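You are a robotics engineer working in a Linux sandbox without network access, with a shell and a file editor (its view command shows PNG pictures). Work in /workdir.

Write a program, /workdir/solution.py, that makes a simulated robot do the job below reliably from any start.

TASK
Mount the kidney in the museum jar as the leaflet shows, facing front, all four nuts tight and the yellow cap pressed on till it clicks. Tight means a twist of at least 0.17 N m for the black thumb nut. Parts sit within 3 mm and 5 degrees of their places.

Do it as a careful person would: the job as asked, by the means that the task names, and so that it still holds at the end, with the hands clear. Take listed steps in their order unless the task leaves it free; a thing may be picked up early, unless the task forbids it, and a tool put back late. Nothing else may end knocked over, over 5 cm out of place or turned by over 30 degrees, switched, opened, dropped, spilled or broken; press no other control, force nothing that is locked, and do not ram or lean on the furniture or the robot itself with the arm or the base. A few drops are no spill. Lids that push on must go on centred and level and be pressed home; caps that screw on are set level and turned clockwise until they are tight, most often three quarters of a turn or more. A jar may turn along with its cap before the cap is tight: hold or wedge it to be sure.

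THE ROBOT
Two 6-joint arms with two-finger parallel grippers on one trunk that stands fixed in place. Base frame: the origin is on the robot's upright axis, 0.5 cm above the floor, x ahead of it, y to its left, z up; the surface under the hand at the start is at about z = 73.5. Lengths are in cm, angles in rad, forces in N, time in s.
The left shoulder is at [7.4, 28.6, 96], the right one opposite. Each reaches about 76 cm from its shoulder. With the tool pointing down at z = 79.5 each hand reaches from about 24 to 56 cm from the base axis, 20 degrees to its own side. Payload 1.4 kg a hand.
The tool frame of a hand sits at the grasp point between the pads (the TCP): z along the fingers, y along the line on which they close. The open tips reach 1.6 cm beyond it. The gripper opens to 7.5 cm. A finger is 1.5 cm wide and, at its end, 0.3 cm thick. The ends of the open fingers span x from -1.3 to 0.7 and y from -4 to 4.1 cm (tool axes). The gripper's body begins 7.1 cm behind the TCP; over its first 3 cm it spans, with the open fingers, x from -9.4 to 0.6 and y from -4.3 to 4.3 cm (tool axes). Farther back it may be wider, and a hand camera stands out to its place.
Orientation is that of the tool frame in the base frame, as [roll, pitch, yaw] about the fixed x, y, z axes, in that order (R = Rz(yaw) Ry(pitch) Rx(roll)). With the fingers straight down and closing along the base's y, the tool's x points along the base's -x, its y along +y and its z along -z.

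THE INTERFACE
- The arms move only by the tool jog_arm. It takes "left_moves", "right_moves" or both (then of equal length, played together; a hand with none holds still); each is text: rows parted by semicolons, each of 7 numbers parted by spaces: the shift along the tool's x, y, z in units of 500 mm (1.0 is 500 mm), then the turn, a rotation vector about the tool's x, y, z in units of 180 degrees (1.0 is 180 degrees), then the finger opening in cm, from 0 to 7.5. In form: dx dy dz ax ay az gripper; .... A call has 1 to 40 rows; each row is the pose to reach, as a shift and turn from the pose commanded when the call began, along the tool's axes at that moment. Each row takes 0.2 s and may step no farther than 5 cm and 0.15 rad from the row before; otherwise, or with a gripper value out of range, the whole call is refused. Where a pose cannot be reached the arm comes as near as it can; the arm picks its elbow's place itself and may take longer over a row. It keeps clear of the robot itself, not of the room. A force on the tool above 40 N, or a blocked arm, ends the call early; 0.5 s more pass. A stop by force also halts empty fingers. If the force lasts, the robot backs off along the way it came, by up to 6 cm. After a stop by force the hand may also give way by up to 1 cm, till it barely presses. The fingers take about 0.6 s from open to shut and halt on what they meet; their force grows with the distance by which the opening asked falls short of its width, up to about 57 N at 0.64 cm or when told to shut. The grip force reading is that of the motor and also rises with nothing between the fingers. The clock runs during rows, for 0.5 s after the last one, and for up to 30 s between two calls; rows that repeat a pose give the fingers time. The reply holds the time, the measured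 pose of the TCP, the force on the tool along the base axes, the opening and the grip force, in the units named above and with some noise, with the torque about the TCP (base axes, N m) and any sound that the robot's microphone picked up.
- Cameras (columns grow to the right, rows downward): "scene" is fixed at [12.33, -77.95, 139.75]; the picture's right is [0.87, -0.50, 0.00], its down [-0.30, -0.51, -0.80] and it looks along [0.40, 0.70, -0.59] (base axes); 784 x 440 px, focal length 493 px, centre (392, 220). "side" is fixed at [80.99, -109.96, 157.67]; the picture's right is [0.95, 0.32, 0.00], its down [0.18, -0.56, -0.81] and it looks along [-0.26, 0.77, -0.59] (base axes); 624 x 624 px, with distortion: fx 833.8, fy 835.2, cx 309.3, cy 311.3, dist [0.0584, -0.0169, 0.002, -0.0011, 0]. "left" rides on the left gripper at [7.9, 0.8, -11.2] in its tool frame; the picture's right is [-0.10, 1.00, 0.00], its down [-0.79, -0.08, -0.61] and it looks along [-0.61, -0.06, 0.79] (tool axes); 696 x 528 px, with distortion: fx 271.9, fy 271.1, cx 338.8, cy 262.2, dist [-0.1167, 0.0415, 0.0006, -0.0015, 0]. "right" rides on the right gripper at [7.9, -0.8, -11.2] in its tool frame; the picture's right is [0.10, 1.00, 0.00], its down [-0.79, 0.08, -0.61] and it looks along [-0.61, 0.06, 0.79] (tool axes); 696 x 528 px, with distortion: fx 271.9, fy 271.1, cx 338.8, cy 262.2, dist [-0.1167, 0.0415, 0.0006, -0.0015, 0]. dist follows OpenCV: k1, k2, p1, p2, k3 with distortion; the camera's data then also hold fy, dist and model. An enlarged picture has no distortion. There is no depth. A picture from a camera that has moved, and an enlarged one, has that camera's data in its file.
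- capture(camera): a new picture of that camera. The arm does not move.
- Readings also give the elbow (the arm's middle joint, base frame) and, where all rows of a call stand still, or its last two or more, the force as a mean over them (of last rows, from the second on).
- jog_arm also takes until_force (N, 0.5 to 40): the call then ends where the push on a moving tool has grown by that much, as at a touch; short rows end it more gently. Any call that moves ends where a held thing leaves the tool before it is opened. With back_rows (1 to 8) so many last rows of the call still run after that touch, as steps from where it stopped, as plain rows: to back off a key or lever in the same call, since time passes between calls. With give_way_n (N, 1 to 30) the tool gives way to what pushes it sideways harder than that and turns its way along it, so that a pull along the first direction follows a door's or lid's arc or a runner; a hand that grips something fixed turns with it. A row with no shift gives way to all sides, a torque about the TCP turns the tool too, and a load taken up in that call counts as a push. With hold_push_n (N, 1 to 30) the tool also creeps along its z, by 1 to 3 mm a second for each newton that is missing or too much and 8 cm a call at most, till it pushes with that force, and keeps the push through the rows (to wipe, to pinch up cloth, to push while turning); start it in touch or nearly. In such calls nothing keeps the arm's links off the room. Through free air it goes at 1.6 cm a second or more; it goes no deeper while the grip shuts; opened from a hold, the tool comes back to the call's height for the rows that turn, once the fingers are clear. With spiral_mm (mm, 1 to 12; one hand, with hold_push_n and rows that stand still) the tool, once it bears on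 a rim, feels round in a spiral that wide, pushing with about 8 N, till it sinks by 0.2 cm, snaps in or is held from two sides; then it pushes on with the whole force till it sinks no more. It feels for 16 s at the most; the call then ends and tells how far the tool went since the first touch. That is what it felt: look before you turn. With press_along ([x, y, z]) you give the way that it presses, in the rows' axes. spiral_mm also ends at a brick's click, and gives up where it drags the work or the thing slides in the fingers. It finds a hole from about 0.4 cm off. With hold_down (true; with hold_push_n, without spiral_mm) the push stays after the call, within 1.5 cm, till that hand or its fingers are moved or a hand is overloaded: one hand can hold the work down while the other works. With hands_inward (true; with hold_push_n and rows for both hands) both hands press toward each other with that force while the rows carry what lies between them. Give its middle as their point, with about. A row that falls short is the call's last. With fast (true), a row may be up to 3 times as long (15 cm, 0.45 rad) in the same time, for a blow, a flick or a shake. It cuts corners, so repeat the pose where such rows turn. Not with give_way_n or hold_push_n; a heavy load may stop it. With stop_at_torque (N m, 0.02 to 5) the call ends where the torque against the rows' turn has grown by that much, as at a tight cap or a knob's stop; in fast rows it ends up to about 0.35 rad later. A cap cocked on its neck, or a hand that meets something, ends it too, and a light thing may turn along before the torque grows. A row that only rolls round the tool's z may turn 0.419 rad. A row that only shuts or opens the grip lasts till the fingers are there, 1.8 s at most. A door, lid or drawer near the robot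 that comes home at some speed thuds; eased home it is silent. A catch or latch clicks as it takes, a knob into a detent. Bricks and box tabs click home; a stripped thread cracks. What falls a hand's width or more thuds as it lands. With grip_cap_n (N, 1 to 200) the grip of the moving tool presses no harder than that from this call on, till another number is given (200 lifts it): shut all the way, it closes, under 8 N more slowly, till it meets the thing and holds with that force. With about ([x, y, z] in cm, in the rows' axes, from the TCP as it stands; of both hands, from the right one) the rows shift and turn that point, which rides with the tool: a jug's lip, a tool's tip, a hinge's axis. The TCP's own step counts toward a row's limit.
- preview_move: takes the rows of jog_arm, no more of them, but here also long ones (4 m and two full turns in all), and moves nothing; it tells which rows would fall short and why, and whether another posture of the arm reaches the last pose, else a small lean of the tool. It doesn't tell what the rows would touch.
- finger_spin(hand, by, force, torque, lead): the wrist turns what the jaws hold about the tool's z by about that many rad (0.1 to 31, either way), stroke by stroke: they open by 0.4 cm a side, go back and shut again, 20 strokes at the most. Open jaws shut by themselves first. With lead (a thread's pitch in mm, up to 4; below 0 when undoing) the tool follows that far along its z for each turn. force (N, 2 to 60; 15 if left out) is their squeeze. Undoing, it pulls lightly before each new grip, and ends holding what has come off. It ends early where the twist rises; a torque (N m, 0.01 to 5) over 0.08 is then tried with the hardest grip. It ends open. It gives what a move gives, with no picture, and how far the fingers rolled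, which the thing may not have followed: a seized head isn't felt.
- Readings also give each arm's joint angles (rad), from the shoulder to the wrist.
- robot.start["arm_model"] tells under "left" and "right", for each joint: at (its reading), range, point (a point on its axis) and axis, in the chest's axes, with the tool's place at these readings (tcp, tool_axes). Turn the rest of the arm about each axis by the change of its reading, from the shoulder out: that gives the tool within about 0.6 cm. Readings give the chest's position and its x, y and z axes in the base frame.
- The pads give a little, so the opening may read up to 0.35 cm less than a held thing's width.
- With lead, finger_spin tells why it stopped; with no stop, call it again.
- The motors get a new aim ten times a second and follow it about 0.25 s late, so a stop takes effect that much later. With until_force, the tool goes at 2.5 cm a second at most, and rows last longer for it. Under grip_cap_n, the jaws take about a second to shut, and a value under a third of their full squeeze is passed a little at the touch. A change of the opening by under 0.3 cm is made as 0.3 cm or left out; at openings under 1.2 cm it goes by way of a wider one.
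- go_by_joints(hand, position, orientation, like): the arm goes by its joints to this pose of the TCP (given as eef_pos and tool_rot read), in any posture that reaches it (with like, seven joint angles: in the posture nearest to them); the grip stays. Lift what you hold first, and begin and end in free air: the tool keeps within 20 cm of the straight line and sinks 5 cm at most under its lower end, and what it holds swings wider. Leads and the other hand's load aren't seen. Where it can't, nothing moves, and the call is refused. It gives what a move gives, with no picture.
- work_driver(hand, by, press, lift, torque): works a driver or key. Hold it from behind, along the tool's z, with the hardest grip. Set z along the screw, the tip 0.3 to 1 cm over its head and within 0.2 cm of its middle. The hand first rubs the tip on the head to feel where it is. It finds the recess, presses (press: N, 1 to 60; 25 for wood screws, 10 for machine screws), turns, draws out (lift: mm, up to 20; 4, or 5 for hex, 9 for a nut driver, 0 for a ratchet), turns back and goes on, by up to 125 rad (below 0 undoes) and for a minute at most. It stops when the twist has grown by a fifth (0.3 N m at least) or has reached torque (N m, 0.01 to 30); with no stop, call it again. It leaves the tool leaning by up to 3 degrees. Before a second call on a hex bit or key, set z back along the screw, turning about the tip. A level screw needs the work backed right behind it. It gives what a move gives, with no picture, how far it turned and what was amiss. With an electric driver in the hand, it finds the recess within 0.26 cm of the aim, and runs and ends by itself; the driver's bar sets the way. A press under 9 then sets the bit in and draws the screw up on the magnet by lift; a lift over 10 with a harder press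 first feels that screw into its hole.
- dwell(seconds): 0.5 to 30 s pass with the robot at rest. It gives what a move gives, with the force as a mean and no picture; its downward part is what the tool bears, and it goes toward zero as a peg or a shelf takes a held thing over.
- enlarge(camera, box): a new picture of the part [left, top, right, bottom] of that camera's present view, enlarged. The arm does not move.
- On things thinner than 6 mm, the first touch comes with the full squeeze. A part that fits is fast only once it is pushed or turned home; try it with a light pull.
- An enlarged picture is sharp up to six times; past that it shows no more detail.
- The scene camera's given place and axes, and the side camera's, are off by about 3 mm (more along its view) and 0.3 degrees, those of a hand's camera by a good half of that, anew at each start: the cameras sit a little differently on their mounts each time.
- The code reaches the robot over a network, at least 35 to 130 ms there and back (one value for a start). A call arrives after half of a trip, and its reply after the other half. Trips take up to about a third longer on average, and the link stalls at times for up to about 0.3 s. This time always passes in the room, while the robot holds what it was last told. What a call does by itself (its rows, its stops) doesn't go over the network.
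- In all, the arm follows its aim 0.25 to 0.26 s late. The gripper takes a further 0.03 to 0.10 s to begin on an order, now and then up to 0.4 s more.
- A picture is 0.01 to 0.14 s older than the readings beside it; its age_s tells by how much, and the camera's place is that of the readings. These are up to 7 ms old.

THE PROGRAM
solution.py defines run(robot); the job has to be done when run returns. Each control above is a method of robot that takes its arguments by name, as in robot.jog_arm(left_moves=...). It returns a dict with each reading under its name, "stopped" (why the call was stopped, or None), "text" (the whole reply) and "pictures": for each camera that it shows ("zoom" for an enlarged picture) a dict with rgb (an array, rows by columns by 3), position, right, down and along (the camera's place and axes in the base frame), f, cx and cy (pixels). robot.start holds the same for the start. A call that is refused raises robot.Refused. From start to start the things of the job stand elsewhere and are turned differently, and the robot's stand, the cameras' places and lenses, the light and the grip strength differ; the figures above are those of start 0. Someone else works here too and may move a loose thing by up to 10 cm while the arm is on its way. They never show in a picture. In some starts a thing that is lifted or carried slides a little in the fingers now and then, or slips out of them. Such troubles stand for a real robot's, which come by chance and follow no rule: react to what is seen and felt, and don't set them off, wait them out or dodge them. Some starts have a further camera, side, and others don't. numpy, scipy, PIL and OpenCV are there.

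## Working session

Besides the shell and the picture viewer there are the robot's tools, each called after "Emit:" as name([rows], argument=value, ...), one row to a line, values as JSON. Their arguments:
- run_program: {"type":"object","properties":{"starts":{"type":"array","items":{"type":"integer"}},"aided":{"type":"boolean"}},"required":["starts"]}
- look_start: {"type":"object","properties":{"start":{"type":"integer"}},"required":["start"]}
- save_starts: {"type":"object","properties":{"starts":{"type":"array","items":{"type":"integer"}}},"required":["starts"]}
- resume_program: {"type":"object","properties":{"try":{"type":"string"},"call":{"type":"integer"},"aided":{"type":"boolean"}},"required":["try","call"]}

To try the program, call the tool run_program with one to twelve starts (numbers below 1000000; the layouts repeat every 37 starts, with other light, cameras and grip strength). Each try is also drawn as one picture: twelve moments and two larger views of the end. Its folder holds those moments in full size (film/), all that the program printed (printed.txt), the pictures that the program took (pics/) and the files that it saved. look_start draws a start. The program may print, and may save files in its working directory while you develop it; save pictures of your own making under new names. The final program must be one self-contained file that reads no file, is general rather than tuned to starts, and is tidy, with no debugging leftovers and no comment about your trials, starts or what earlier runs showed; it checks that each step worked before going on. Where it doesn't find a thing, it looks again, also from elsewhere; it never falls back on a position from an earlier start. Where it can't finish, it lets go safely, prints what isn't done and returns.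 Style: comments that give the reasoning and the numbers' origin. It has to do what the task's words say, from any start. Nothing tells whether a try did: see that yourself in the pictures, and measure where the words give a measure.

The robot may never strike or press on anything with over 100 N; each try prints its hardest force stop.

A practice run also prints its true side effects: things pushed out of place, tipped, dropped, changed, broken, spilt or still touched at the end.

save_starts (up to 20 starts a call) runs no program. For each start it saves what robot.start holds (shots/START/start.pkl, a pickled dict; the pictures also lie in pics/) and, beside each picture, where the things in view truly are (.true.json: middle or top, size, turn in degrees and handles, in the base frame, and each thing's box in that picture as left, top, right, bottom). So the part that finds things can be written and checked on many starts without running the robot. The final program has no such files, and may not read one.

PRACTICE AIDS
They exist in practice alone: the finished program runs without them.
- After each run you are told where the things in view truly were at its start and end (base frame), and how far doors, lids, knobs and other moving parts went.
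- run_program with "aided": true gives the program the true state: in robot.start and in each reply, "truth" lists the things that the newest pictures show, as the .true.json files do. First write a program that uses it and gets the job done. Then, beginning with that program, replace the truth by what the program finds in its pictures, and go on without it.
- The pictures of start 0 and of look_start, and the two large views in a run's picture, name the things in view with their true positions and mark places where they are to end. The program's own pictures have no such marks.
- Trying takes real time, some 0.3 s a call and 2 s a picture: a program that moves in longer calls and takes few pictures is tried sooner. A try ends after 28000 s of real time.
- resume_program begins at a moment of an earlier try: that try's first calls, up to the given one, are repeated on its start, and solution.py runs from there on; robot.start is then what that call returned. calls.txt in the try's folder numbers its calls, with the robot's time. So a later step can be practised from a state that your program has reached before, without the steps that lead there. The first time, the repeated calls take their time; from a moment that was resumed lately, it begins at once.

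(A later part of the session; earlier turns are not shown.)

Emit:
run_program(starts=[83,84,85,86,87,88,89,90,91,92,93,94])

```text
start 83: the program ran to its end; ended at 1951 s after 1266 calls; force stops 0; side effects: none; picture: runs/047_start83/film.png
truly, at the start (base frame, cm): blue backing plate middle [66.2, 25.8, 79.4], turned -106.0 degrees; kidney mount middle [59.4, 27.8, 79.4], turned -106.0 degrees; red fibre gasket middle [45.4, 21.9, 74.6], turned -89.0 degrees; clear jar lid middle [72.2, -23.7, 74.4], turned -25.0 degrees; black thumb nut middle [47.0, -9.6, 73.7], turned -18.0 degrees; black thumb nut middle [45.9, -20.4, 73.7], turned 8.0 degrees; black thumb nut middle [47.8, -4.3, 73.7], turned -2.0 degrees; black thumb nut middle [54.5, -22.4, 73.7], turned 39.0 degrees; yellow filler cap middle [51.4, -36.2, 73.8], turned 114.0 degrees; gasket rest middle [45.4, 21.9, 73.7], turned -89.0 degrees
truly, at the end (base frame, cm): blue backing plate middle [61.9, 2.2, 80.8], turned -88.0 degrees; kidney mount middle [59.3, 2.2, 80.8], turned -88.0 degrees; red fibre gasket middle [60.0, 2.2, 87.2], turned -88.0 degrees; clear jar lid middle [60.0, 2.1, 88.8], turned -88.0 degrees; black thumb nut middle [64.0, -4.4, 88.9], turned -105.0 degrees; black thumb nut middle [63.5, 9.2, 88.9], turned -4.0 degrees; black thumb nut middle [55.8, 8.9, 88.9], turned -117.0 degrees; black thumb nut middle [56.2, -4.7, 88.9], turned 28.0 degrees; yellow filler cap middle [60.0, 2.1, 89.7], turned 134.0 degrees; gasket rest middle [45.4, 21.9, 73.7], turned -89.0 degrees
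The kidney is mounted and the jar is closed.

start 84: the program ran to its end; ended at 1814 s after 1118 calls; force stops 0; side effects: none; picture: runs/047_start84/film.png
truly, at the start (base frame, cm): blue backing plate middle [70.3, 21.1, 81.1], turned -73.0 degrees; kidney mount middle [63.6, 19.0, 81.0], turned -73.0 degrees; red fibre gasket middle [38.1, 22.7, 76.3], turned -81.0 degrees; clear jar lid middle [54.9, -21.2, 76.1], turned -77.0 degrees; black thumb nut middle [37.0, -16.3, 75.4], turned 81.0 degrees; black thumb nut middle [42.1, -9.0, 75.4], turned 19.0 degrees; black thumb nut middle [36.9, -3.7, 75.4], turned 60.0 degrees; black thumb nut middle [43.8, -15.5, 75.4], turned 7.0 degrees; yellow filler cap middle [38.9, -29.3, 75.5], turned -84.0 degrees; gasket rest middle [38.1, 22.7, 75.4], turned -81.0 degrees; museum jar middle [52.3, 1.3, 83.0], turned -92.0 degrees; plate holder middle [66.9, 20.0, 76.4], turned -73.0 degrees
truly, at the end (base frame, cm): blue backing plate middle [54.2, 1.2, 82.5], turned -92.0 degrees; kidney mount middle [51.6, 1.3, 82.5], turned -92.0 degrees; red fibre gasket middle [52.3, 1.3, 88.9], turned -92.0 degrees; clear jar lid middle [52.2, 1.2, 90.5], turned -92.0 degrees; black thumb nut middle [48.1, -5.4, 90.6], turned 64.0 degrees; black thumb nut middle [48.6, 8.2, 90.6], turned -129.0 degrees; black thumb nut middle [55.9, -5.7, 90.6], turned -14.0 degrees; black thumb nut middle [56.4, 7.9, 90.6], turned -34.0 degrees; yellow filler cap middle [52.2, 1.2, 91.4], turned -56.0 degrees; gasket rest middle [38.1, 22.7, 75.4], turned -81.0 degrees; molar tooth middle [55.5, -58.2, 78.0], turned -92.0 degrees; incisor tooth middle [55.2, -64.0, 78.3], turned -92.0 degrees
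The kidney is mounted and the jar is closed.

start 85: the program ran to its end; ended at 2003 s after 1276 calls; force stops 0; side effects: none; picture: runs/047_start85/film.png
truly, at the start (base frame, cm): blue backing plate middle [56.8, 16.5, 81.0], turned -93.0 degrees; kidney mount middle [49.8, 16.8, 81.0], turned -93.0 degrees; red fibre gasket middle [38.1, 13.2, 76.2], turned -96.0 degrees; clear jar lid middle [51.5, -31.5, 76.0], turned 99.0 degrees; black thumb nut middle [28.8, -23.3, 75.3], turned 23.0 degrees; black thumb nut middle [34.0, -35.2, 75.3], turned 0.0 degrees; black thumb nut middle [34.6, -25.3, 75.3], turned 77.0 degrees; black thumb nut middle [38.0, -30.5, 75.3], turned -30.0 degrees; yellow filler cap middle [42.4, -44.3, 75.4], turned 134.0 degrees; museum jar middle [48.2, -7.5, 83.0], turned -96.0 degrees; gasket rest middle [38.1, 13.2, 75.3], turned -96.0 degrees; plate holder middle [53.3, 16.7, 76.3], turned -93.0 degrees
truly, at the end (base frame, cm): blue backing plate middle [49.9, -7.7, 82.4], turned -97.0 degrees; kidney mount middle [47.4, -7.4, 82.4], turned -97.0 degrees; red fibre gasket middle [48.0, -7.5, 88.8], turned -97.0 degrees; clear jar lid middle [48.0, -7.5, 90.4], turned 83.0 degrees; black thumb nut middle [43.2, -13.7, 90.5], turned 34.0 degrees; black thumb nut middle [44.9, -0.2, 90.5], turned -63.0 degrees; black thumb nut middle [51.0, -14.7, 90.5], turned -44.0 degrees; black thumb nut middle [52.7, -1.2, 90.5], turned -109.0 degrees; yellow filler cap middle [48.0, -7.5, 91.5], turned 132.0 degrees; molar tooth middle [48.1, -67.1, 77.9], turned -96.0 degrees; gasket rest middle [38.1, 13.2, 75.3], turned -96.0 degrees; canine tooth middle [54.7, -67.7, 78.5], turned -96.0 degrees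; incisor tooth middle [47.6, -72.9, 78.2], turned -96.0 degrees
Mishap: I don't see the nut where it should be
Mishap: the cap hasn't clicked home
Mishap: the cap hasn't clicked home
Mishap: the cap hasn't clicked home
Mishap: the cap hasn't clicked home
Mishap: the cap hasn't clicked home
Not done: the cap pressed on; clearing the hands

start 86: the program ran to its end; ended at 1813 s after 1222 calls; force stops 0; side effects: none; picture: runs/047_start86/film.png
truly, at the start (base frame, cm): blue backing plate middle [67.2, 10.8, 79.9], turned -82.0 degrees; kidney mount middle [60.2, 9.9, 79.9], turned -82.0 degrees; red fibre gasket middle [41.3, 19.0, 75.1], turned -108.0 degrees; clear jar lid middle [47.4, -32.7, 74.9], turned 79.0 degrees; black thumb nut middle [30.9, -13.2, 74.2], turned -36.0 degrees; black thumb nut middle [34.8, -19.4, 74.2], turned 64.0 degrees; black thumb nut middle [39.6, -18.9, 74.2], turned 159.0 degrees; black thumb nut middle [37.5, -25.9, 74.2], turned -46.0 degrees; yellow filler cap middle [33.0, -38.9, 74.3], turned -37.0 degrees; museum jar middle [50.8, -7.3, 81.9], turned -102.0 degrees; gasket rest middle [41.3, 19.0, 74.2], turned -108.0 degrees; leaflet middle [74.1, -40.0, 86.8], turned -114.0 degrees
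truly, at the end (base frame, cm): blue backing plate middle [51.5, -7.4, 81.3], turned -91.0 degrees; kidney mount middle [48.9, -7.4, 81.3], turned -91.0 degrees; red fibre gasket middle [49.7, -7.4, 87.7], turned -91.0 degrees; clear jar lid middle [49.6, -7.3, 89.3], turned 89.0 degrees; black thumb nut middle [45.6, -14.1, 89.4], turned -154.0 degrees; black thumb nut middle [53.4, -14.2, 89.4], turned 2.0 degrees; black thumb nut middle [45.8, -0.5, 89.4], turned 47.0 degrees; black thumb nut middle [53.6, -0.6, 89.4], turned -76.0 degrees; yellow filler cap middle [49.6, -7.3, 90.3], turned -79.0 degrees; molar tooth middle [43.6, -66.4, 76.8], turned -102.0 degrees; gasket rest middle [41.3, 19.0, 74.2], turned -108.0 degrees; canine tooth middle [50.1, -67.8, 77.4], turned -102.0 degrees; incisor tooth middle [42.4, -72.1, 77.1], turned -102.0 degrees
Mishap: the right arm stopped in row 10 (right hand): the held thing left the tool; the commanded pose is now the measured one
The kidney is mounted and the jar is closed.

start 87: the program ran to its end; ended at 1690 s after 1098 calls; force stops 0; side effects: none; picture: runs/047_start87/film.png
truly, at the start (base frame, cm): blue backing plate middle [62.9, 24.6, 80.6], turned -63.0 degrees; kidney mount middle [56.6, 21.4, 80.6], turned -63.0 degrees; red fibre gasket middle [38.3, 27.6, 75.8], turned -55.0 degrees; clear jar lid middle [61.8, -32.4, 75.6], turned -66.0 degrees; black thumb nut middle [50.7, -12.2, 74.9], turned 3.0 degrees; black thumb nut middle [35.0, -18.9, 74.9], turned -140.0 degrees; black thumb nut middle [55.2, -16.5, 74.9], turned 10.0 degrees; black thumb nut middle [51.0, -20.6, 74.9], turned 115.0 degrees; yellow filler cap middle [49.0, -33.7, 75.0], turned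 -30.0 degrees; gasket rest middle [38.3, 27.6, 74.9], turned -55.0 degrees; museum jar middle [51.3, 0.1, 82.6], turned -83.0 degrees; plate holder middle [59.7, 22.9, 75.9], turned -63.0 degrees
truly, at the end (base frame, cm): blue backing plate middle [53.2, 0.3, 82.0], turned -83.0 degrees; kidney mount middle [50.6, 0.0, 82.0], turned -83.0 degrees; red fibre gasket middle [51.3, 0.1, 88.4], turned -83.0 degrees; clear jar lid middle [51.2, 0.0, 90.0], turned -83.0 degrees; black thumb nut middle [46.6, 6.4, 90.1], turned -113.0 degrees; black thumb nut middle [54.3, 7.3, 90.1], turned -114.0 degrees; black thumb nut middle [55.9, -6.2, 90.1], turned -109.0 degrees; black thumb nut middle [48.2, -7.1, 90.1], turned 90.0 degrees; yellow filler cap middle [51.2, 0.0, 91.0], turned -24.0 degrees; gasket rest middle [38.3, 27.6, 74.9], turned -55.0 degrees
Mishap: I don't see the cap where it should be
The kidney is mounted and the jar is closed.

start 88: the program ran to its end; ended at 1911 s after 1259 calls; force stops 0; side effects: none; picture: runs/047_start88/film.png
truly, at the start (base frame, cm): blue backing plate middle [69.9, 15.8, 80.3], turned -103.0 degrees; kidney mount middle [63.0, 17.4, 80.3], turned -103.0 degrees; red fibre gasket middle [51.5, 26.3, 75.5], turned -115.0 degrees; clear jar lid middle [65.5, -34.3, 75.3], turned -104.0 degrees; black thumb nut middle [45.0, -3.0, 74.6], turned -33.0 degrees; black thumb nut middle [34.5, -21.7, 74.6], turned -77.0 degrees; black thumb nut middle [39.9, -3.6, 74.6], turned -16.0 degrees; black thumb nut middle [36.7, -14.6, 74.6], turned -13.0 degrees; yellow filler cap middle [43.3, -32.5, 74.7], turned 107.0 degrees; gasket rest middle [51.5, 26.3, 74.6], turned -115.0 degrees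; museum jar middle [56.5, -1.3, 82.2], turned -102.0 degrees
truly, at the end (base frame, cm): blue backing plate middle [57.0, -1.2, 81.7], turned -85.0 degrees; kidney mount middle [54.5, -1.4, 81.7], turned -85.0 degrees; red fibre gasket middle [55.2, -1.5, 88.1], turned 94.0 degrees; clear jar lid middle [55.1, -1.4, 89.7], turned -86.0 degrees; black thumb nut middle [50.6, 5.1, 89.8], turned -132.0 degrees; black thumb nut middle [51.7, -8.5, 89.8], turned -166.0 degrees; black thumb nut middle [59.5, -7.8, 89.8], turned -62.0 degrees; black thumb nut middle [58.4, 5.7, 89.8], turned 35.0 degrees; yellow filler cap middle [55.1, -1.4, 90.6], turned 116.0 degrees; molar tooth middle [49.7, -60.5, 77.2], turned -102.0 degrees; gasket rest middle [51.5, 26.3, 74.6], turned -115.0 degrees; incisor tooth middle [48.5, -66.2, 77.5], turned -102.0 degrees; canine tooth middle [56.2, -61.9, 77.7], turned -102.0 degrees; premolar tooth middle [47.3, -71.9, 77.3], turned -102.0 degrees
The kidney is mounted and the jar is closed.

start 89: the program ran to its end; ended at 289 s after 350 calls; force stops 0; side effects: none; picture: runs/047_start89/film.png
truly, at the start (base frame, cm): blue backing plate middle [75.7, 19.1, 81.3], turned -74.0 degrees; kidney mount middle [68.9, 17.2, 81.3], turned -74.0 degrees; red fibre gasket middle [51.7, 24.3, 76.5], turned -101.0 degrees; clear jar lid middle [58.5, -29.7, 76.3], turned 81.0 degrees; black thumb nut middle [50.5, -20.9, 75.6], turned -17.0 degrees; black thumb nut middle [40.0, -9.7, 75.6], turned -46.0 degrees; black thumb nut middle [44.2, -15.4, 75.6], turned -179.0 degrees; black thumb nut middle [42.1, -28.1, 75.6], turned 104.0 degrees; yellow filler cap middle [47.7, -28.9, 75.7], turned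 136.0 degrees; museum jar middle [58.3, -3.6, 83.3], turned -103.0 degrees; gasket rest middle [51.7, 24.3, 75.6], turned -101.0 degrees
truly, at the end (base frame, cm): blue backing plate middle [58.9, -3.6, 82.7], turned -84.0 degrees; kidney mount middle [67.0, 13.5, 76.8], turned -21.0 degrees; red fibre gasket middle [51.7, 24.3, 76.5], turned -101.0 degrees; clear jar lid middle [58.5, -29.7, 76.3], turned 81.0 degrees; black thumb nut middle [50.5, -20.9, 75.6], turned -17.0 degrees; black thumb nut middle [40.0, -9.7, 75.6], turned -46.0 degrees; black thumb nut middle [44.2, -15.4, 75.6], turned -179.0 degrees; black thumb nut middle [42.1, -28.1, 75.6], turned 104.0 degrees; yellow filler cap middle [47.7, -28.9, 75.7], turned 136.0 degrees; molar tooth middle [50.6, -62.7, 78.2], turned -103.0 degrees; gasket rest middle [51.7, 24.3, 75.6], turned -101.0 degrees; incisor tooth middle [49.3, -68.4, 78.5], turned -103.0 degrees; canine tooth middle [57.1, -64.2, 78.8], turned -103.0 degrees
Mishap: the left arm stopped in row 5 (left hand): the held thing left the tool; the commanded pose is now the measured one
Mishap: the kidney mount has fallen, and can't be taken up lying flat
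Mishap: the kidney mount has fallen, and can't be taken up lying flat
Mishap: the kidney mount has fallen, and can't be taken up lying flat
Mishap: the kidney mount has fallen, and can't be taken up lying flat
Not done: the kidney mount in the front groove; putting the holder back; bringing gasket and lid within reach; the gasket on the jar; the lid on the gasket; nut 1 on and tight; nut 2 on and tight; nut 3 on and tight; nut 4 on and tight; the cap pressed on; clearing the hands

start 90: the program ran to its end; ended at 1714 s after 1065 calls; force stops 0; side effects: none; picture: runs/047_start90/film.png
truly, at the start (base frame, cm): blue backing plate middle [66.5, 16.5, 80.6], turned -75.0 degrees; kidney mount middle [59.7, 14.6, 80.5], turned -75.0 degrees; red fibre gasket middle [43.6, 11.8, 75.8], turned -93.0 degrees; clear jar lid middle [56.6, -33.7, 75.6], turned 91.0 degrees; black thumb nut middle [46.7, -29.2, 74.9], turned 151.0 degrees; black thumb nut middle [31.8, -31.9, 74.9], turned 40.0 degrees; black thumb nut middle [39.4, -19.1, 74.9], turned 87.0 degrees; black thumb nut middle [38.5, -30.3, 74.9], turned -24.0 degrees; yellow filler cap middle [31.6, -26.7, 75.0], turned -97.0 degrees; museum jar middle [50.7, -8.5, 82.5], turned -93.0 degrees; gasket rest middle [43.6, 11.8, 74.9], turned -93.0 degrees
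truly, at the end (base frame, cm): blue backing plate middle [52.7, -8.6, 82.0], turned -92.0 degrees; kidney mount middle [50.1, -8.5, 82.0], turned -92.0 degrees; red fibre gasket middle [50.6, -8.6, 88.4], turned -92.0 degrees; clear jar lid middle [50.8, -8.6, 90.0], turned 88.0 degrees; black thumb nut middle [54.9, -1.9, 90.1], turned 138.0 degrees; black thumb nut middle [54.3, -15.5, 90.1], turned 78.0 degrees; black thumb nut middle [47.1, -1.5, 90.1], turned 67.0 degrees; black thumb nut middle [46.5, -15.1, 90.1], turned -52.0 degrees; yellow filler cap middle [50.8, -8.6, 90.9], turned -154.0 degrees; molar tooth middle [53.7, -68.0, 77.5], turned -93.0 degrees
The kidney is mounted and the jar is closed.

start 91: the program ran to its end; ended at 1714 s after 1126 calls; force stops 0; side effects: none; picture: runs/047_start91/film.png
truly, at the start (base frame, cm): blue backing plate middle [66.9, 23.0, 81.3], turned -105.0 degrees; kidney mount middle [60.1, 24.7, 81.3], turned -105.0 degrees; red fibre gasket middle [37.3, 25.6, 76.5], turned -87.0 degrees; clear jar lid middle [67.8, -24.1, 76.3], turned -80.0 degrees; black thumb nut middle [33.9, -16.2, 75.6], turned -3.0 degrees; black thumb nut middle [38.7, -23.1, 75.6], turned -123.0 degrees; black thumb nut middle [34.1, -3.6, 75.6], turned 28.0 degrees; black thumb nut middle [33.3, -10.6, 75.6], turned -27.0 degrees; yellow filler cap middle [41.3, -30.4, 75.7], turned 134.0 degrees; gasket rest middle [37.3, 25.6, 75.6], turned -87.0 degrees; museum jar middle [51.2, 2.0, 83.3], turned -85.0 degrees
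truly, at the end (base frame, cm): blue backing plate middle [53.2, 2.2, 82.7], turned -85.0 degrees; kidney mount middle [50.6, 1.9, 82.7], turned -85.0 degrees; red fibre gasket middle [51.3, 2.1, 89.1], turned -85.0 degrees; clear jar lid middle [51.3, 2.0, 90.7], turned -85.0 degrees; black thumb nut middle [54.5, 9.1, 90.8], turned 48.0 degrees; black thumb nut middle [47.8, -5.1, 90.8], turned -126.0 degrees; black thumb nut middle [46.8, 8.5, 90.8], turned -76.0 degrees; black thumb nut middle [55.6, -4.4, 90.8], turned -101.0 degrees; yellow filler cap middle [51.3, 2.0, 91.6], turned 169.0 degrees; gasket rest middle [37.3, 25.6, 75.6], turned -87.0 degrees; molar tooth middle [61.7, -56.6, 78.2], turned -85.0 degrees
Mishap: I don't see the cap where it should be
The kidney is mounted and the jar is closed.

start 92: the program ran to its end; ended at 1674 s after 1036 calls; force stops 0; side effects: none; picture: runs/047_start92/film.png
truly, at the start (base frame, cm): blue backing plate middle [67.7, 11.7, 80.6], turned -75.0 degrees; kidney mount middle [60.9, 9.8, 80.6], turned -75.0 degrees; red fibre gasket middle [42.1, 13.2, 75.8], turned -107.0 degrees; clear jar lid middle [37.7, -6.7, 75.6], turned -104.0 degrees; black thumb nut middle [45.4, -31.3, 74.9], turned 156.0 degrees; black thumb nut middle [29.2, -28.4, 74.9], turned -9.0 degrees; black thumb nut middle [47.0, -20.6, 74.9], turned -39.0 degrees; black thumb nut middle [52.5, -26.2, 74.9], turned 15.0 degrees; yellow filler cap middle [37.6, -24.5, 75.0], turned -173.0 degrees; molar tooth middle [44.3, -66.5, 77.5], turned -103.0 degrees; incisor tooth middle [43.0, -72.2, 77.8], turned -103.0 degrees; canine tooth middle [50.8, -68.0, 78.0], turned -103.0 degrees; gasket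 rest middle [42.1, 13.2, 74.9], turned -107.0 degrees; premolar tooth middle [41.7, -77.8, 77.6], turned -103.0 degrees; molar tooth middle [49.4, -73.7, 77.5], turned -103.0 degrees; tooth holder middle [45.6, -75.7, 76.0], turned -103.0 degrees
truly, at the end (base frame, cm): blue backing plate middle [53.2, -7.5, 82.0], turned -92.0 degrees; kidney mount middle [50.7, -7.5, 82.0], turned -92.0 degrees; red fibre gasket middle [51.3, -7.4, 88.4], turned -92.0 degrees; clear jar lid middle [51.4, -7.5, 90.0], turned -92.0 degrees; black thumb nut middle [47.2, -14.1, 90.1], turned 144.0 degrees; black thumb nut middle [55.0, -14.3, 90.1], turned -112.0 degrees; black thumb nut middle [47.6, -0.5, 90.1], turned -96.0 degrees; black thumb nut middle [55.4, -0.7, 90.1], turned -3.0 degrees; yellow filler cap middle [51.4, -7.5, 90.9], turned -168.0 degrees; molar tooth middle [44.3, -66.5, 77.5], turned -103.0 degrees; incisor tooth middle [43.0, -72.2, 77.8], turned -103.0 degrees; canine tooth middle [50.8, -68.0, 78.0], turned -103.0 degrees; gasket rest middle [42.1, 13.2, 74.9], turned -107.0 degrees
The kidney is mounted and the jar is closed.

start 93: the program ran to its end; ended at 2086 s after 1538 calls; force stops 0; side effects: none; picture: runs/047_start93/film.png
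truly, at the start (base frame, cm): blue backing plate middle [62.5, 22.5, 81.0], turned -121.0 degrees; kidney mount middle [56.4, 26.1, 81.0], turned -121.0 degrees; red fibre gasket middle [41.8, 29.9, 76.2], turned -87.0 degrees; clear jar lid middle [50.5, -28.2, 76.0], turned 55.0 degrees; black thumb nut middle [33.9, -4.6, 75.3], turned -24.0 degrees; black thumb nut middle [47.6, -11.8, 75.3], turned -36.0 degrees; black thumb nut middle [38.4, -10.8, 75.3], turned 18.0 degrees; black thumb nut middle [32.0, -13.4, 75.3], turned 7.0 degrees; yellow filler cap middle [38.2, -17.7, 75.4], turned 24.0 degrees; molar tooth middle [49.4, -54.8, 77.9], turned -96.0 degrees; incisor tooth middle [48.8, -60.5, 78.2], turned -96.0 degrees; gasket rest middle [41.8, 29.9, 75.3], turned -87.0 degrees; premolar tooth middle [48.2, -66.3, 78.0], turned -96.0 degrees; canine tooth middle [55.9, -55.4, 78.5], turned -96.0 degrees; molar tooth middle [55.4, -61.2, 77.9], turned -96.0 degrees; tooth holder middle [51.8, -63.8, 76.4], turned -96.0 degrees
truly, at the end (base frame, cm): blue backing plate middle [51.5, 4.6, 82.4], turned -96.0 degrees; kidney mount middle [48.9, 4.9, 82.4], turned -96.0 degrees; red fibre gasket middle [49.5, 4.7, 88.8], turned -96.0 degrees; clear jar lid middle [49.5, 4.7, 90.4], turned 84.0 degrees; black thumb nut middle [46.4, 11.9, 90.5], turned 4.0 degrees; black thumb nut middle [52.7, -2.4, 90.5], turned -138.0 degrees; black thumb nut middle [54.2, 11.1, 90.5], turned 2.0 degrees; black thumb nut middle [45.0, -1.6, 90.5], turned -64.0 degrees; yellow filler cap middle [36.5, -10.8, 75.4], turned 143.0 degrees; gasket rest middle [41.8, 29.9, 75.3], turned -87.0 degrees; molar tooth middle [49.4, -54.8, 77.9], turned -96.0 degrees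; incisor tooth middle [48.8, -60.5, 78.2], turned -96.0 degrees; canine tooth middle [55.9, -55.4, 78.5], turned -96.0 degrees; premolar tooth middle [48.2, -66.3, 78.0], turned -96.0 degrees; molar tooth middle [55.4, -61.2, 77.9], turned -96.0 degrees; tooth holder middle [51.8, -63.8, 76.4], turned -96.0 degrees
Mishap: the left arm stopped in row 13 (left hand): the held thing left the tool; the commanded pose is now the measured one
Mishap: the cap won't go down
Mishap: the cap won't go down
Mishap: the cap won't go down
Mishap: the cap won't go down
Not done: the cap pressed on; clearing the hands

start 94: the program ran to its end; ended at 1742 s after 1146 calls; force stops 0; side effects: none; picture: runs/047_start94/film.png
truly, at the start (base frame, cm): blue backing plate middle [70.9, 17.6, 79.5], turned -102.0 degrees; kidney mount middle [64.0, 19.1, 79.5], turned -102.0 degrees; red fibre gasket middle [39.9, 27.5, 74.7], turned -75.0 degrees; clear jar lid middle [59.3, -23.8, 74.5], turned -21.0 degrees; black thumb nut middle [33.1, -12.8, 73.8], turned 9.0 degrees; black thumb nut middle [33.1, -22.1, 73.8], turned 62.0 degrees; black thumb nut middle [43.0, -1.5, 73.8], turned 11.0 degrees; black thumb nut middle [41.4, -13.2, 73.8], turned 5.0 degrees; yellow filler cap middle [50.6, -36.6, 73.9], turned 15.0 degrees; gasket rest middle [39.9, 27.5, 73.8], turned -75.0 degrees; museum jar middle [53.0, 0.0, 81.4], turned -93.0 degrees
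truly, at the end (base frame, cm): blue backing plate middle [54.9, -0.2, 80.9], turned -93.0 degrees; kidney mount middle [52.4, 0.1, 80.9], turned -93.0 degrees; red fibre gasket middle [53.0, -0.1, 87.3], turned -93.0 degrees; clear jar lid middle [53.1, -0.1, 88.9], turned 87.0 degrees; black thumb nut middle [48.8, -6.6, 89.0], turned -51.0 degrees; black thumb nut middle [57.3, 6.6, 89.0], turned 87.0 degrees; black thumb nut middle [49.5, 7.0, 89.0], turned -30.0 degrees; black thumb nut middle [56.6, -7.0, 89.0], turned -67.0 degrees; yellow filler cap middle [53.1, -0.1, 89.8], turned 30.0 degrees; gasket rest middle [39.9, 27.5, 73.8], turned -75.0 degrees; molar tooth middle [55.6, -59.5, 76.4], turned -93.0 degrees; incisor tooth middle [55.3, -65.3, 76.7], turned -93.0 degrees
Mishap: I don't see the lid where it should be
The kidney is mounted and the jar is closed.
```

```bash
cd /workdir && ./L 047.85 'STEP 12' 'guess|gasket \(|holder \(' 190 | head -70
```

```text
[1006 2236s] ===== STEP 12 the cap pressed on clock 1607.9 MB 218
[1006 2237s] grip right 3.7360185567802375 (0.39 0.00 1.92 | 180.0 20.0 0.0)
[1014 2244s] o092 0.1s r:0.98 cap (43.55 -43.94 0.00 | 0.0 0.0 -180.0) d0.02
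[1018 2248s] o093 0.1s r:0.97 cap (43.56 -43.98 -0.00 | 0.0 -0.0 -180.0) d0.04
[1022 2251s] shut 2.61
[1031 2284s] inspect [ 0.02 -0.09 2.2 0.42 -0.11 0.19] doubt 0.008
[1043 2320s] inspect [ 0.09 0.05 1.35 -0.05 -0.03 -0.06] doubt 0.007
[1050 2334s] lower 0.93 [-0.1 -0.05 1.32 -0.05 0.24 -0.05]
[1051 2336s] rub [ 0.13 0.04 1.22 0.26 -0.28 0.1 ]
[1052 2337s] lower 0.58 [-0.01 -0. 0.68 0.06 0.21 -0.04]
[1053 2339s] lower 0.23 [ 0.03 -0.04 0.23 -0.02 -0.05 0.01]
[1054 2342s] lower 0.10 [-0.04 -0.04 0.34 -0.11 0.13 0.08]
[1060 2359s] inspect [-0.03 -0.03 0.13 0.24 -0.01 -0. ] doubt 0.006
[1077 2383s] < jog_arm None ['heard: snap']
[1077 2383s] press 2 [-0.08 0.07 0.07] [3.1 2.1 2.5]
[1082 2400s] inspect [ -0.03 0.04 0.13 0.31 -0.18 -83.57] doubt 0.006
[1082 2400s] TROUBLE the cap hasn't clicked home
[1111 2437s] press 2 [-0.11 -0.03 -0. ] [0.6 1.2 2.2]
[1112 2440s] press 4 [-0.14 -0.01 -0.03] [-0.1 0.3 5.6]
[1113 2442s] press 6 [-0.15 0.01 -0.07] [-4.2 -1.7 5. ]
[1114 2445s] press 8 [-0.17 0.02 -0.11] [-3.9 -2.9 6. ]
[1115 2448s] press 10 [-0.17 0.01 -0.14] [-1.9 -2.4 8.3]
[1116 2450s] press 12 [-0.17 -0. -0.13] [ 1.6 0.7 12. ]
[1117 2453s] press 14 [-0.2 -0.01 -0.18] [ 0.2 -0.3 13.4]
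[1118 2455s] press 16 [-0.22 -0.02 -0.21] [ 0.9 0.3 15.1]
[1119 2458s] press 18 [-0.24 -0.01 -0.25] [ 0.6 -0.3 16.4]
[1120 2461s] press 20 [-0.33 -0.01 -0.29] [ 3.2 2.1 18.6]
[1121 2464s] press 22 [-0.4 -0.11 -0.36] [-1.9 -1.8 20. ]
[1122 2466s] press 24 [-0.48 -0.11 -0.5 ] [-0.5 -0.3 22.5]
[1123 2469s] press 26 [-0.53 -0.15 -0.73] [-2.5 -2.7 22.5]
[1124 2472s] press 28 [-0.6 -0.13 -1.06] [ 0.7 -0.2 25.4]
[1125 2475s] press 30 [-0.61 -0.16 -1.08] [ 1.8 0.4 26.9]
[1126 2478s] press 32 [-0.64 -0.15 -1.13] [-4.3 -2.7 27.1]
[1131 2496s] inspect [ -0.03 0.03 0.13 0.27 -0.07 -83.57] doubt 0.008
[1131 2496s] TROUBLE the cap hasn't clicked home
[1161 2534s] press 2 [-0.12 0.01 0.06] [6. 2.8 4.4]
[1162 2536s] press 4 [-0.14 0.01 -0.03] [-1.3 -1.1 3.4]
[1163 2539s] press 6 [-0.15 -0.01 -0.04] [0.8 1.3 5.8]
[1164 2542s] press 8 [-0.17 -0. -0.09] [-0.9 0.2 6.8]
[1165 2544s] press 10 [-0.18 -0.07 -0.14] [-5.1 -3.1 6.6]
[1166 2547s] press 12 [-0.2 -0.02 -0.19] [-1.9 -0.1 11.8]
[1167 2550s] press 14 [-0.2 -0.06 -0.16] [ 4.1 2.9 14. ]
[1168 2553s] press 16 [-0.26 -0.05 -0.25] [-1.6 -1.9 14.7]
[1169 2556s] press 18 [-0.3 -0.1 -0.31] [-4.1 -1.8 14.5]
[1170 2559s] press 20 [-0.28 -0.07 -0.29] [ 2.6 1.1 19.1]
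[1171 2561s] press 22 [-0.38 -0.12 -0.37] [-1.3 0.9 20.9]
[1172 2564s] press 24 [-0.45 -0.05 -0.42] [-2.7 -1.4 21.7]
[1173 2567s] press 26 [-0.56 -0.13 -0.58] [ 2.1 -0.2 23.9]
[1174 2570s] press 28 [-0.55 -0.26 -1.06] [-4.3 -2.4 23.4]
[1175 2572s] press 30 [-0.57 -0.21 -1.06] [ 0.1 -1.1 25.6]
[1176 2575s] press 32 [-0.61 -0.2 -1.09] [ 1.5 0.4 28.1]
[1181 2595s] inspect [ -0.03 0.03 0.13 0.28 -0.03 -83.57] doubt 0.008
[1181 2595s] TROUBLE the cap hasn't clicked home
[1206 2634s] press 2 [-0.11 -0.03 0.02] [1.4 0.6 3.2]
[1207 2637s] press 4 [-0.11 -0.03 -0.02] [-3. -2.2 2.7]
[1208 2639s] press 6 [-0.11 -0.05 -0.04] [ 0.9 -0.5 4.3]
[1209 2642s] press 8 [-0.1 -0.07 -0.07] [-4.4 -2.9 4.7]
[1210 2645s] press 10 [-0.18 -0.03 -0.12] [-1.7 -0.9 8.8]
[1211 2648s] press 12 [-0.17 -0.02 -0.14] [ 2. 1.1 12.4]
[1212 2650s] press 14 [-0.21 0. -0.22] [ 1.5 0.2 15.1]
[1213 2653s] press 16 [-0.26 -0.09 -0.27] [-4.9 -3.5 13.6]
[1214 2656s] press 18 [-0.28 -0.06 -0.27] [-0.2 0.5 15.4]
[1215 2659s] press 20 [-0.36 -0.07 -0.32] [ 0.2 -0.6 18.6]
[1216 2661s] press 22 [-0.37 -0.09 -0.36] [-1.4 -1.4 18.8]
[1217 2664s] press 24 [-0.44 -0.1 -0.4 ] [-0.2 -1.2 21.6]
[1218 2667s] press 26 [-0.5 -0.23 -0.63] [-3.1 0. 22.4]
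[1219 2669s] press 28 [-0.55 -0.22 -0.81] [ 0.2 -1.3 25.3]
[1220 2672s] press 30 [-0.59 -0.15 -1.05] [ 3.7 1.8 28.1]
[1221 2675s] press 32 [-0.62 -0.15 -1.09] [ 3.3 1. 28.7]
[1226 2694s] inspect [ -0.03 0.03 0.13 0.32 -0.1 -83.57] doubt 0.008
```

```bash
cd /workdir && ./L 047.89 'STEP 3' 'guess' 220 | head -24
```

```text
[161 257s] ===== STEP 3 the kidney mount in the front groove clock 165.2 MB 219
[161 257s] grip left 3.289635216727312 (-4.28 0.00 10.96 | 180.0 75.0 180.0)
[169 264s] o028 0.2s l:0.90/0.72 holder (72.41 17.53 0.00 | 0.0 -0.0 -52.2) d0.05; kidney (-0.00 -2.38 0.78 | 1.8 0.0 0.0) d0.00
[174 267s] o029 0.2s l:0.88/0.68 holder (72.40 17.52 0.00 | 0.0 -0.0 -52.1) d0.02; kidney (-0.00 -2.38 0.78 | 1.8 0.0 0.0) d0.00
[178 269s] shut 0.43
[182 276s] < jog_arm stopped in row 5 (left hand): the held thing left the tool; the commanded pose is now the measured one ['stopped in row 5 (left hand): the held thing left the tool; the commanded pose is now the meas
[182 276s] TROUBLE the left arm stopped in row 5 (left hand): the held thing left the tool; the commanded pose is now the measured one
[186 280s] o030 0.6s s:0.84/0.19 holder (72.26 17.53 -0.00 | 0.0 -0.0 -52.2) d0.13; kidney (-0.01 -2.38 0.78 | 1.8 -0.0 0.0) d0.01
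[193 287s] o031 1.0s l:0.97 r:0.95 s:0.98 gasket (52.03 24.07 1.40 | 0.0 0.0 -101.0) d0.02
[197 292s] o032 1.2s l:0.85 r:0.77 s:0.78 holder (72.27 17.56 -0.00 | 0.0 -0.0 -52.2) d0.15
[201 295s] o033 0.6s l:0.84 r:0.76 s:0.74 jar (57.22 -4.05 0.00 | 0.0 0.0 -84.1) d0.03
[205 299s] o034 0.4s l:0.86 r:0.96 s:0.74 lid (58.74 -29.92 -0.00 | 0.0 0.0 -98.7) d0.02
[209 302s] o035 0.3s l:0.98 r:0.98 s:0.97 cap (47.94 -29.05 0.00 | 0.0 0.0 180.0) d0.03
[213 306s] o036 0.3s l:0.87 r:0.88 s:0.94 nut (50.74 -21.08 -0.00 | 0.0 0.0 -180.0) d0.00
[217 309s] o037 0.4s l:0.86 r:0.88 s:0.95 nut (44.42 -15.61 0.00 | 0.0 0.0 180.0) d0.01
[221 312s] o038 0.2s l:0.87 r:0.87 s:0.94 nut (42.36 -28.30 -0.00 | 0.0 0.0 180.0) d0.01
[225 315s] o039 0.2s l:0.89 r:0.89 s:0.96 nut (40.29 -9.94 0.00 | 0.0 0.0 -180.0) d0.03
[225 315s] TROUBLE the kidney mount has fallen, and can't be taken up lying flat
[232 321s] o040 0.9s l:0.97 r:0.95 s:0.98 gasket (52.04 24.02 1.40 | 0.0 0.0 -100.9) d0.00
[236 325s] o041 1.3s l:0.87 r:0.79 s:0.78 holder (72.28 17.52 -0.00 | 0.0 -0.0 -52.2) d0.01
[240 329s] o042 1.1s l:0.83 r:0.75 s:0.74 jar (57.22 -4.09 0.00 | 0.0 0.0 -84.1) d0.02
[244 332s] o043 0.8s l:0.85 r:0.95 s:0.71 lid (58.74 -29.94 0.00 | 0.0 0.0 -98.7) d0.01
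[248 335s] o044 0.3s l:0.97 r:0.97 s:0.96 cap (47.89 -29.07 0.00 | 0.0 0.0 180.0) d0.03
[252 339s] o045 1.1s l:0.87 r:0.89 s:0.95 nut (50.71 -21.11 -0.00 | 0.0 0.0 -180.0) d0.01
```

```bash
cd /workdir && for d in runs/04[357]_*; do [ -f $d/log.txt ] || continue; echo "$d: $(sed -n '/STEP 12/,$p' $d/log.txt | sed 's/  */ /g' | awk '/lower/{l=$0} /inspect/{i=$0; if(s){print " after " i; s=0}} /snap/{s=1; getline; print "last " l " before " i " snap " $0}' | sed 's/\[[0-9]* [0-9]*s\]//g; s/doubt [0-9.]*//g' | tr '\n' ' ' | sed -E 's/\[ ?(-?[0-9.]+) (-?[0-9.]+) (-?[0-9.]+)[^]]*\]/(\1 \2 \3)/g' | sed 's/  */ /g'| cut -c1-200)"; done; grep -n 'CAP_' p/1_base.py p/2_shapes.py
```

```text
runs/043_start38: 
runs/043_start45: 
runs/043_start51: last lower 0.10 (-0.11 0.09 0.21) before inspect (0.02 0.12 0.12) snap press 18 (-0.39 -0.32 -0.52) (0.1 0.6 16.6) after inspect (0.13 0.02 0.) 
runs/043_start70: last lower 0.10 (-0.15 0.01 0.23) before inspect (-0.08 0.03 0.13) snap press 20 (-0.25 -0.11 -0.48) (-3.5 -0.6 16.1) after inspect (0.03 0.07 0.01) 
runs/043_start72: 
runs/043_start73: last lower 0.10 (-0.04 0.01 0.2) before inspect (-0.01 -0. 0.13) snap press 14 (-0.41 0.03 -0.51) (0.4 -0.3 11.4) after inspect (0.01 -0.01 0.02) 
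runs/045_start38: last lower 0.10 (-0.09 0.02 0.17) before inspect (-0. -0. 0.12) snap press 12 (-0.31 -0.18 -0.41) (-5. -2.2 9.4) after inspect (0. 0.01 0.) 
runs/045_start42: last lower 0.10 (-0.01 0.02 0.21) before inspect (-0.01 0. 0.12) snap press 14 (-0.32 0.28 -0.52) (-0.7 -1. 11.1) after inspect (-0.01 0. 0.01) 
runs/045_start45: last lower 0.10 (-0.03 0.08 0.2) before inspect (-0.03 0.2 0.12) snap press 12 (-0.19 -0.17 -0.41) (0.1 -0.1 12.) after inspect (0.17 0.06 0.) 
runs/045_start46: last lower 0.10 (-0.04 -0.02 0.25) before inspect (-0.11 0.11 0.13) snap press 12 (-0.39 0.21 -0.58) (-5.1 3.1 9.) after inspect (0.1 0.14 0.01) 
runs/045_start47: last lower 0.10 (0.02 -0.02 0.25) before inspect (0.04 0.1 0.13) snap press 14 (-0.28 0.13 -0.53) (-1.1 1. 11.6) after inspect (0.13 0. 0.02) 
runs/045_start49: 
runs/045_start60: last lower 0.10 (-0.01 -0.01 0.11) before inspect (-0.04 0.05 0.12) snap press 14 (-0.19 -0.07 -0.27) (-4.2 -1.4 11.3) after inspect (0.04 0.04 0.) 
runs/045_start61: last lower 0.10 (-0.04 0.21 0.21) before inspect (0.02 0.13 0.12) snap press 20 (-0.48 -0.32 -0.85) (0. -0.3 18.2) after inspect (0.15 0.02 0.) 
runs/045_start64: 
runs/045_start65: last lower 0.10 (-0.05 0.1 0.22) before inspect (-0.06 0.13 0.13) snap press 22 (-0.46 -0.36 -0.82) (0.3 0.3 19.2) after inspect (0.13 0.11 0.) 
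runs/045_start67: 
runs/045_start72: last lower 0.10 (0.01 0.15 0.13) before inspect (-0. 0.17 0.13) snap press 22 (-0.58 0.24 -0.91) (-0.4 -0.9 17.9) after inspect (0.19 0.07 0.01) 
runs/047_start83: last lower 0.10 (-0.06 0.08 0.14) before inspect (-0.01 0.14 0.12) snap press 14 (-0.4 0. -0.61) (2.1 -1.2 13.6) after inspect (0.15 0.04 0.01) 
runs/047_start84: last lower 0.10 (0.14 0.04 0.12) before inspect (0.16 0.04 0.13) snap press 14 (-0.36 0.08 -0.51) (1.8 -1. 13.8) after inspect (0.15 -0.13 0.03) 
runs/047_start85: last lower 0.10 (-0.04 -0.04 0.34) before inspect (-0.03 -0.03 0.13) snap press 2 (-0.08 0.07 0.07) (3.1 2.1 2.5) after inspect (-0.03 0.04 0.13) 
runs/047_start86: last lower 0.10 (0.03 -0.09 0.31) before inspect (-0.06 -0.02 0.13) snap press 14 (-0.46 -0.06 -0.44) (3. 0.1 12.7) after inspect (0.01 0.08 0.01) 
runs/047_start87: last lower 0.10 (-0.02 0.05 0.14) before inspect (-0.02 0.05 0.12) snap press 12 (-0.38 -0.17 -0.46) (0.2 -0.5 9.9) after inspect (0.06 0.01 0.) 
runs/047_start88: last lower 0.10 (-0.03 0. 0.17) before inspect (-0.02 0.05 0.12) snap press 10 (-0.21 -0.22 -0.18) (4.3 1.9 9.7) after inspect (0.07 0.02 -0.) 
runs/047_start89: 
runs/047_start90: last lower 0.10 (-0.1 0.06 0.12) before inspect (-0.11 0.08 0.13) snap press 28 (-0.64 -0.29 -0.81) (1.8 0.9 26.5) after inspect (0.16 0.02 0.01) 
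runs/047_start91: last lower 0.10 (-0.01 -0.07 0.16) before inspect (-0.01 -0.02 0.13) snap press 26 (-0.67 0.18 -1.01) (-1.2 0.9 21.4) after inspect (0.01 0.01 0.02) 
runs/047_start92: last lower 0.10 (-0.01 0.09 0.24) before inspect (0.01 0.09 0.12) snap press 16 (-0.36 -0.17 -0.5) (0.3 0.7 14.7) after inspect (0.13 0. 0.01) 
runs/047_start93: 
runs/047_start94: last lower 0.10 (-0.04 -0.01 0.21) before inspect (-0.02 0.02 0.13) snap press 14 (-0.42 0.05 -0.46) (-3.8 1.9 12.2) after inspect (0.03 0.01 0.01) 
p/2_shapes.py:25:CAP_HEIGHT = 1.6
p/2_shapes.py:26:CAP_DEPTH, CAP_SNAP = 1.28, 0.12              # how far the cap goes over the neck, and the last of that under force
p/2_shapes.py:182:    s.box(both(1.2), both(1.2), (0, CAP_HEIGHT))
p/2_shapes.py:183:    s.convex(lathe([(1.35, 0), (1.35, 1.5), (1.25, CAP_HEIGHT)]), "yellow")
```

```bash
cd /workdir && ./L 047.93 'STEP 12' 'guess|gasket \(|holder \(' 170 | head -70
```

```text
[992 2180s] ===== STEP 12 the cap pressed on clock 1500.0 MB 219
[992 2183s] grip left 3.1559168048411337 (0.06 -0.57 1.82 | 180.0 32.0 -84.0)
[997 2189s] o088 0.5s l:0.95 cap (38.07 -17.53 -0.00 | 0.0 -0.0 -180.0) d0.01
[1000 2192s] o089 0.5s l:0.93 cap (38.04 -17.57 -0.00 | 0.0 -0.0 -180.0) d0.05
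[1002 2194s] shut 2.62
[1004 2200s] < jog_arm stopped in row 13 (left hand): the held thing left the tool; the commanded pose is now the measured one ['heard: thud', 'stopped in row 13 (left ha
[1004 2200s] TROUBLE the left arm stopped in row 13 (left hand): the held thing left the tool; the commanded pose is now the measured one
[1024 2223s] o092 0.2s l:0.91 r:0.90 s:0.94 cap (36.46 -10.62 0.00 | 0.0 0.0 180.0) d0.62
[1024 2224s] grip left 3.050555160961574 (0.11 -0.50 1.86 | 180.0 28.0 -78.0)
[1029 2229s] o093 0.1s l:0.93 cap (36.40 -10.61 0.00 | 0.0 0.0 180.0) d0.05
[1032 2232s] o094 0.3s l:0.91 cap (36.40 -10.63 0.00 | -0.0 0.0 -180.0) d0.02
[1041 2238s] shut 2.62
[1049 2257s] inspect [-0.04 -0.09 2.4 -0.63 1.24 0.14] doubt 0.010
[1056 2266s] inspect [ 0.02 -0.01 1.64 0.01 0.05 -0.2 ] doubt 0.009
[1057 2269s] lower 0.93 [ 0.04 0.12 1.3 0.5 -0.14 0.1 ]
[1058 2272s] rub [ 0. -0.01 1.35 0.24 -0.05 0.02]
[1059 2275s] rub [ 0.05 -0.04 1.37 -0.05 0.16 -0.01]
[1060 2278s] rub [ 0.08 -0.06 1.36 -0.13 0.13 -0.22]
[1061 2281s] rub [ 0.05 -0.06 1.32 -0.15 -0.01 -0.31]
[1062 2284s] rub [ 0.02 -0.04 1.32 -0.19 0.03 -0.09]
[1067 2291s] inspect [-0.15 0.02 1.51 -0.47 0.39 0.05] doubt 0.009
[1073 2298s] lower 0.93 [ 0.03 -0.04 1.38 0.3 -0.02 0.03]
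[1074 2300s] rub [ 0.1 -0.14 1.42 -0.14 -0.18 -0.09]
[1075 2302s] rub [ 0.08 -0.17 1.35 -0.55 0. -0.23]
[1076 2304s] rub [ 0.04 -0.04 1.36 -0.38 -0.08 -0.1 ]
[1077 2307s] rub [-0.08 -0.11 1.33 -0.34 0.16 -0.03]
[1078 2309s] rub [-0.03 -0.11 1.38 -0.43 0.01 0.08]
[1084 2320s] inspect [ 0.04 -0.02 1.59 2.91 1.16 -0.03] doubt 0.009
[1087 2325s] lower 0.93 [-0.04 0.01 1.32 0.15 -0.03 0.33]
[1088 2328s] rub [-0.03 -0.09 1.32 -0.24 0.18 -0.21]
[1089 2330s] rub [ 0.03 -0.01 1.35 -0.1 -0.02 0.14]
[1090 2332s] rub [ 0.02 -0.11 1.38 -0.13 0.06 -0.28]
[1091 2335s] rub [-0.02 -0.14 1.33 -0.46 0.13 0.29]
[1092 2337s] rub [ 0.07 -0.16 1.35 -0.51 -0.02 -0.22]
[1096 2345s] inspect [ 0.01 -0.03 1.7 0.08 -0.37 -0. ] doubt 0.009
[1097 2348s] lower 0.93 [-0.13 0.12 1.34 0.22 0. 0.2 ]
[1098 2351s] rub [ 0.07 -0.1 1.31 -0.04 0.02 0.17]
[1099 2353s] rub [ 0.1 -0.15 1.32 -0.4 0.14 -0.51]
[1100 2356s] rub [-0.01 -0.09 1.33 -0.32 0.08 0.03]
[1101 2357s] rub [-0.02 -0.09 1.35 -0.26 0.06 0.04]
[1102 2360s] rub [ 0.01 -0.1 1.32 -0.31 -0.04 0. ]
[1107 2367s] inspect [-0.01 -0.07 1.58 -0.14 0.2 0.02] doubt 0.009
[1111 2374s] lower 0.93 [-0.11 0.1 1.37 0.54 -0. 0.18]
[1112 2377s] rub [-0.05 0.03 1.36 0.07 0.02 0.1 ]
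[1113 2379s] rub [-0.03 0.01 1.35 -0.17 0.07 0.09]
[1114 2380s] rub [-0.05 -0.05 1.32 -0.02 0.09 -0.02]
[1115 2383s] rub [-0.05 -0.05 1.32 -0.13 0.14 -0.02]
[1116 2385s] rub [-0.05 -0.04 1.32 -0.14 0.15 -0.02]
[1123 2397s] inspect [ 0.06 -0.01 1.62 0.15 0.03 -0.18] doubt 0.009
[1124 2400s] lower 0.93 [ 0.02 -0.02 1.36 0.31 0.05 0.09]
[1125 2403s] rub [ 0.06 -0.05 1.3 -0.25 -0.02 -0.06]
[1126 2405s] rub [-0.01 -0.02 1.38 -0.05 0.12 -0.09]
[1127 2408s] rub [ 0.05 -0.05 1.38 -0.21 -0.07 0.07]
[1128 2410s] rub [-0. -0.06 1.4 -0.16 -0.01 -0.1 ]
[1129 2412s] rub [-0.01 -0.04 1.3 -0.2 0. -0.09]
[1138 2424s] inspect [-0.04 0.02 1.62 -0.02 -0.02 0.08] doubt 0.009
[1139 2427s] lower 0.93 [-0.02 0.13 1.36 0.34 -0.12 0.19]
[1140 2430s] rub [-0.1 -0.19 1.3 0.05 0.09 0.09]
[1141 2432s] rub [-0.04 -0.01 1.38 -0.12 0.17 -0.09]
[1142 2435s] rub [-0.03 -0.01 1.33 -0.08 0.14 0.08]
[1143 2437s] rub [ 0.05 -0.15 1.29 -0.35 -0.02 -0.17]
[1144 2440s] rub [-0.01 -0.01 1.31 0.01 0.13 0.05]
[1149 2447s] inspect [-0.06 0.05 1.71 0.23 -0.23 0.23] doubt 0.009
[1153 2452s] lower 0.93 [ 0.15 0.04 1.32 0.38 -0.15 -0.12]
[1154 2455s] rub [ 0.15 -0.14 1.36 -0.03 -0.07 -0.27]
[1155 2458s] rub [ 0.02 -0.16 1.38 -0.32 -0.07 -0.19]
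[1156 2460s] rub [ 0.01 -0.08 1.33 -0.27 -0.06 0.01]
[1157 2462s] rub [-0. -0.08 1.33 -0.19 -0.07 0.02]
[1158 2465s] rub [-0. -0.07 1.34 -0.21 -0.07 0.03]
[1159 2467s] TROUBLE the cap won't go down
```

```bash
cd /workdir && cat m; ls runs/047_start93/o09[2-5]* runs/047_start89/o03[0-2]*; ./m 047.93 3 520 'o094_l' 'o095_l' 'o095_r'; cp v/m.jpg v/m1.jpg; ./m 047.89 3 520 'o032_l' 'o032_r' 'o032_s'; python -c "
import cv2,numpy as np
a=cv2.imread('v/m1.jpg');b=cv2.imread('v/m.jpg');cv2.imwrite('v/m.jpg',np.vstack([a,b]))"; ls t*.py; cat t2.py
```

```text
#!/usr/bin/env python3
import sys,glob,cv2,numpy as np
# usage: m run cols width pattern...
run=glob.glob('/workdir/runs/'+sys.argv[1].replace('.','*_start')if'.'in sys.argv[1] else '/workdir/runs/%s_*'%sys.argv[1])[0]
cols,w=int(sys.argv[2]),int(sys.argv[3]); fs=[f for p in sys.argv[4:] for f in sorted(glob.glob(run+'/'+p+'*')) if f.endswith(('jpg','png'))]
h=int(w*524/696); o=[]
for f in fs:
    im=cv2.imread(f)
    if f.endswith(('_l.jpg','_r.jpg')): im=im[::-1,::-1]
    s=min(w/im.shape[1],h/im.shape[0]); im=cv2.resize(im,None,fx=s,fy=s,interpolation=cv2.INTER_AREA)[:h,:w]
    c=np.zeros((h,w,3),np.uint8); c[:im.shape[0],:im.shape[1]]=im; cv2.putText(c,f.split('/')[-1][:-4],(4,16),0,0.5,(0,255,255),1); o.append(c)
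while len(o)%cols: o.append(o[0]*0)
cv2.imwrite('/workdir/v/m.jpg',np.vstack([np.hstack(o[i:i+cols]) for i in range(0,len(o),cols)]),[cv2.IMWRITE_JPEG_QUALITY,90])
runs/047_start89/o030_s.jpg
runs/047_start89/o031_l.jpg
runs/047_start89/o031_r.jpg
runs/047_start89/o031_s.jpg
runs/047_start89/o032_l.jpg
runs/047_start89/o032_r.jpg
runs/047_start89/o032_s.jpg
runs/047_start93/o092_l.jpg
runs/047_start93/o092_r.jpg
runs/047_start93/o092_s.jpg
runs/047_start93/o093_l.jpg
runs/047_start93/o094_l.jpg
runs/047_start93/o095_l.jpg
runs/047_start93/o095_r.jpg
t1.py
t2.py
t3.py
t4.py
t5.py
def run(robot):
    st=pickle.load(open('/workdir/runs/036_start9/s019.pkl','rb'))[0]
    b=revive(robot,st); arm=b.left; f=b.sheet_fitting(b.plate); seat=f.seats[0]
    b.inspect(arm,b.plate,seat,f)
    arm.settle(b.over(arm,seat,12.1),apply(b.plate.value,f.keys),0.07)
    for h in (11.45,11.1,10.75,10.4,9.2,8,6.8,5.6,4.4):
        arm.kick(b.over(arm,seat,h))
        print(h,b.offset(b.plate,seat)[:3],arm.q,arm.told,arm.force,arm.torque,arm.solve(b.over(arm,seat,h))[1],b.apart(arm,arm.q,b.right.q))
    print(DEV['last']['text'])
    for c in ('scene','right','side'):
        try: robot.capture(camera=c)
        except Exception as e: print(e)
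```

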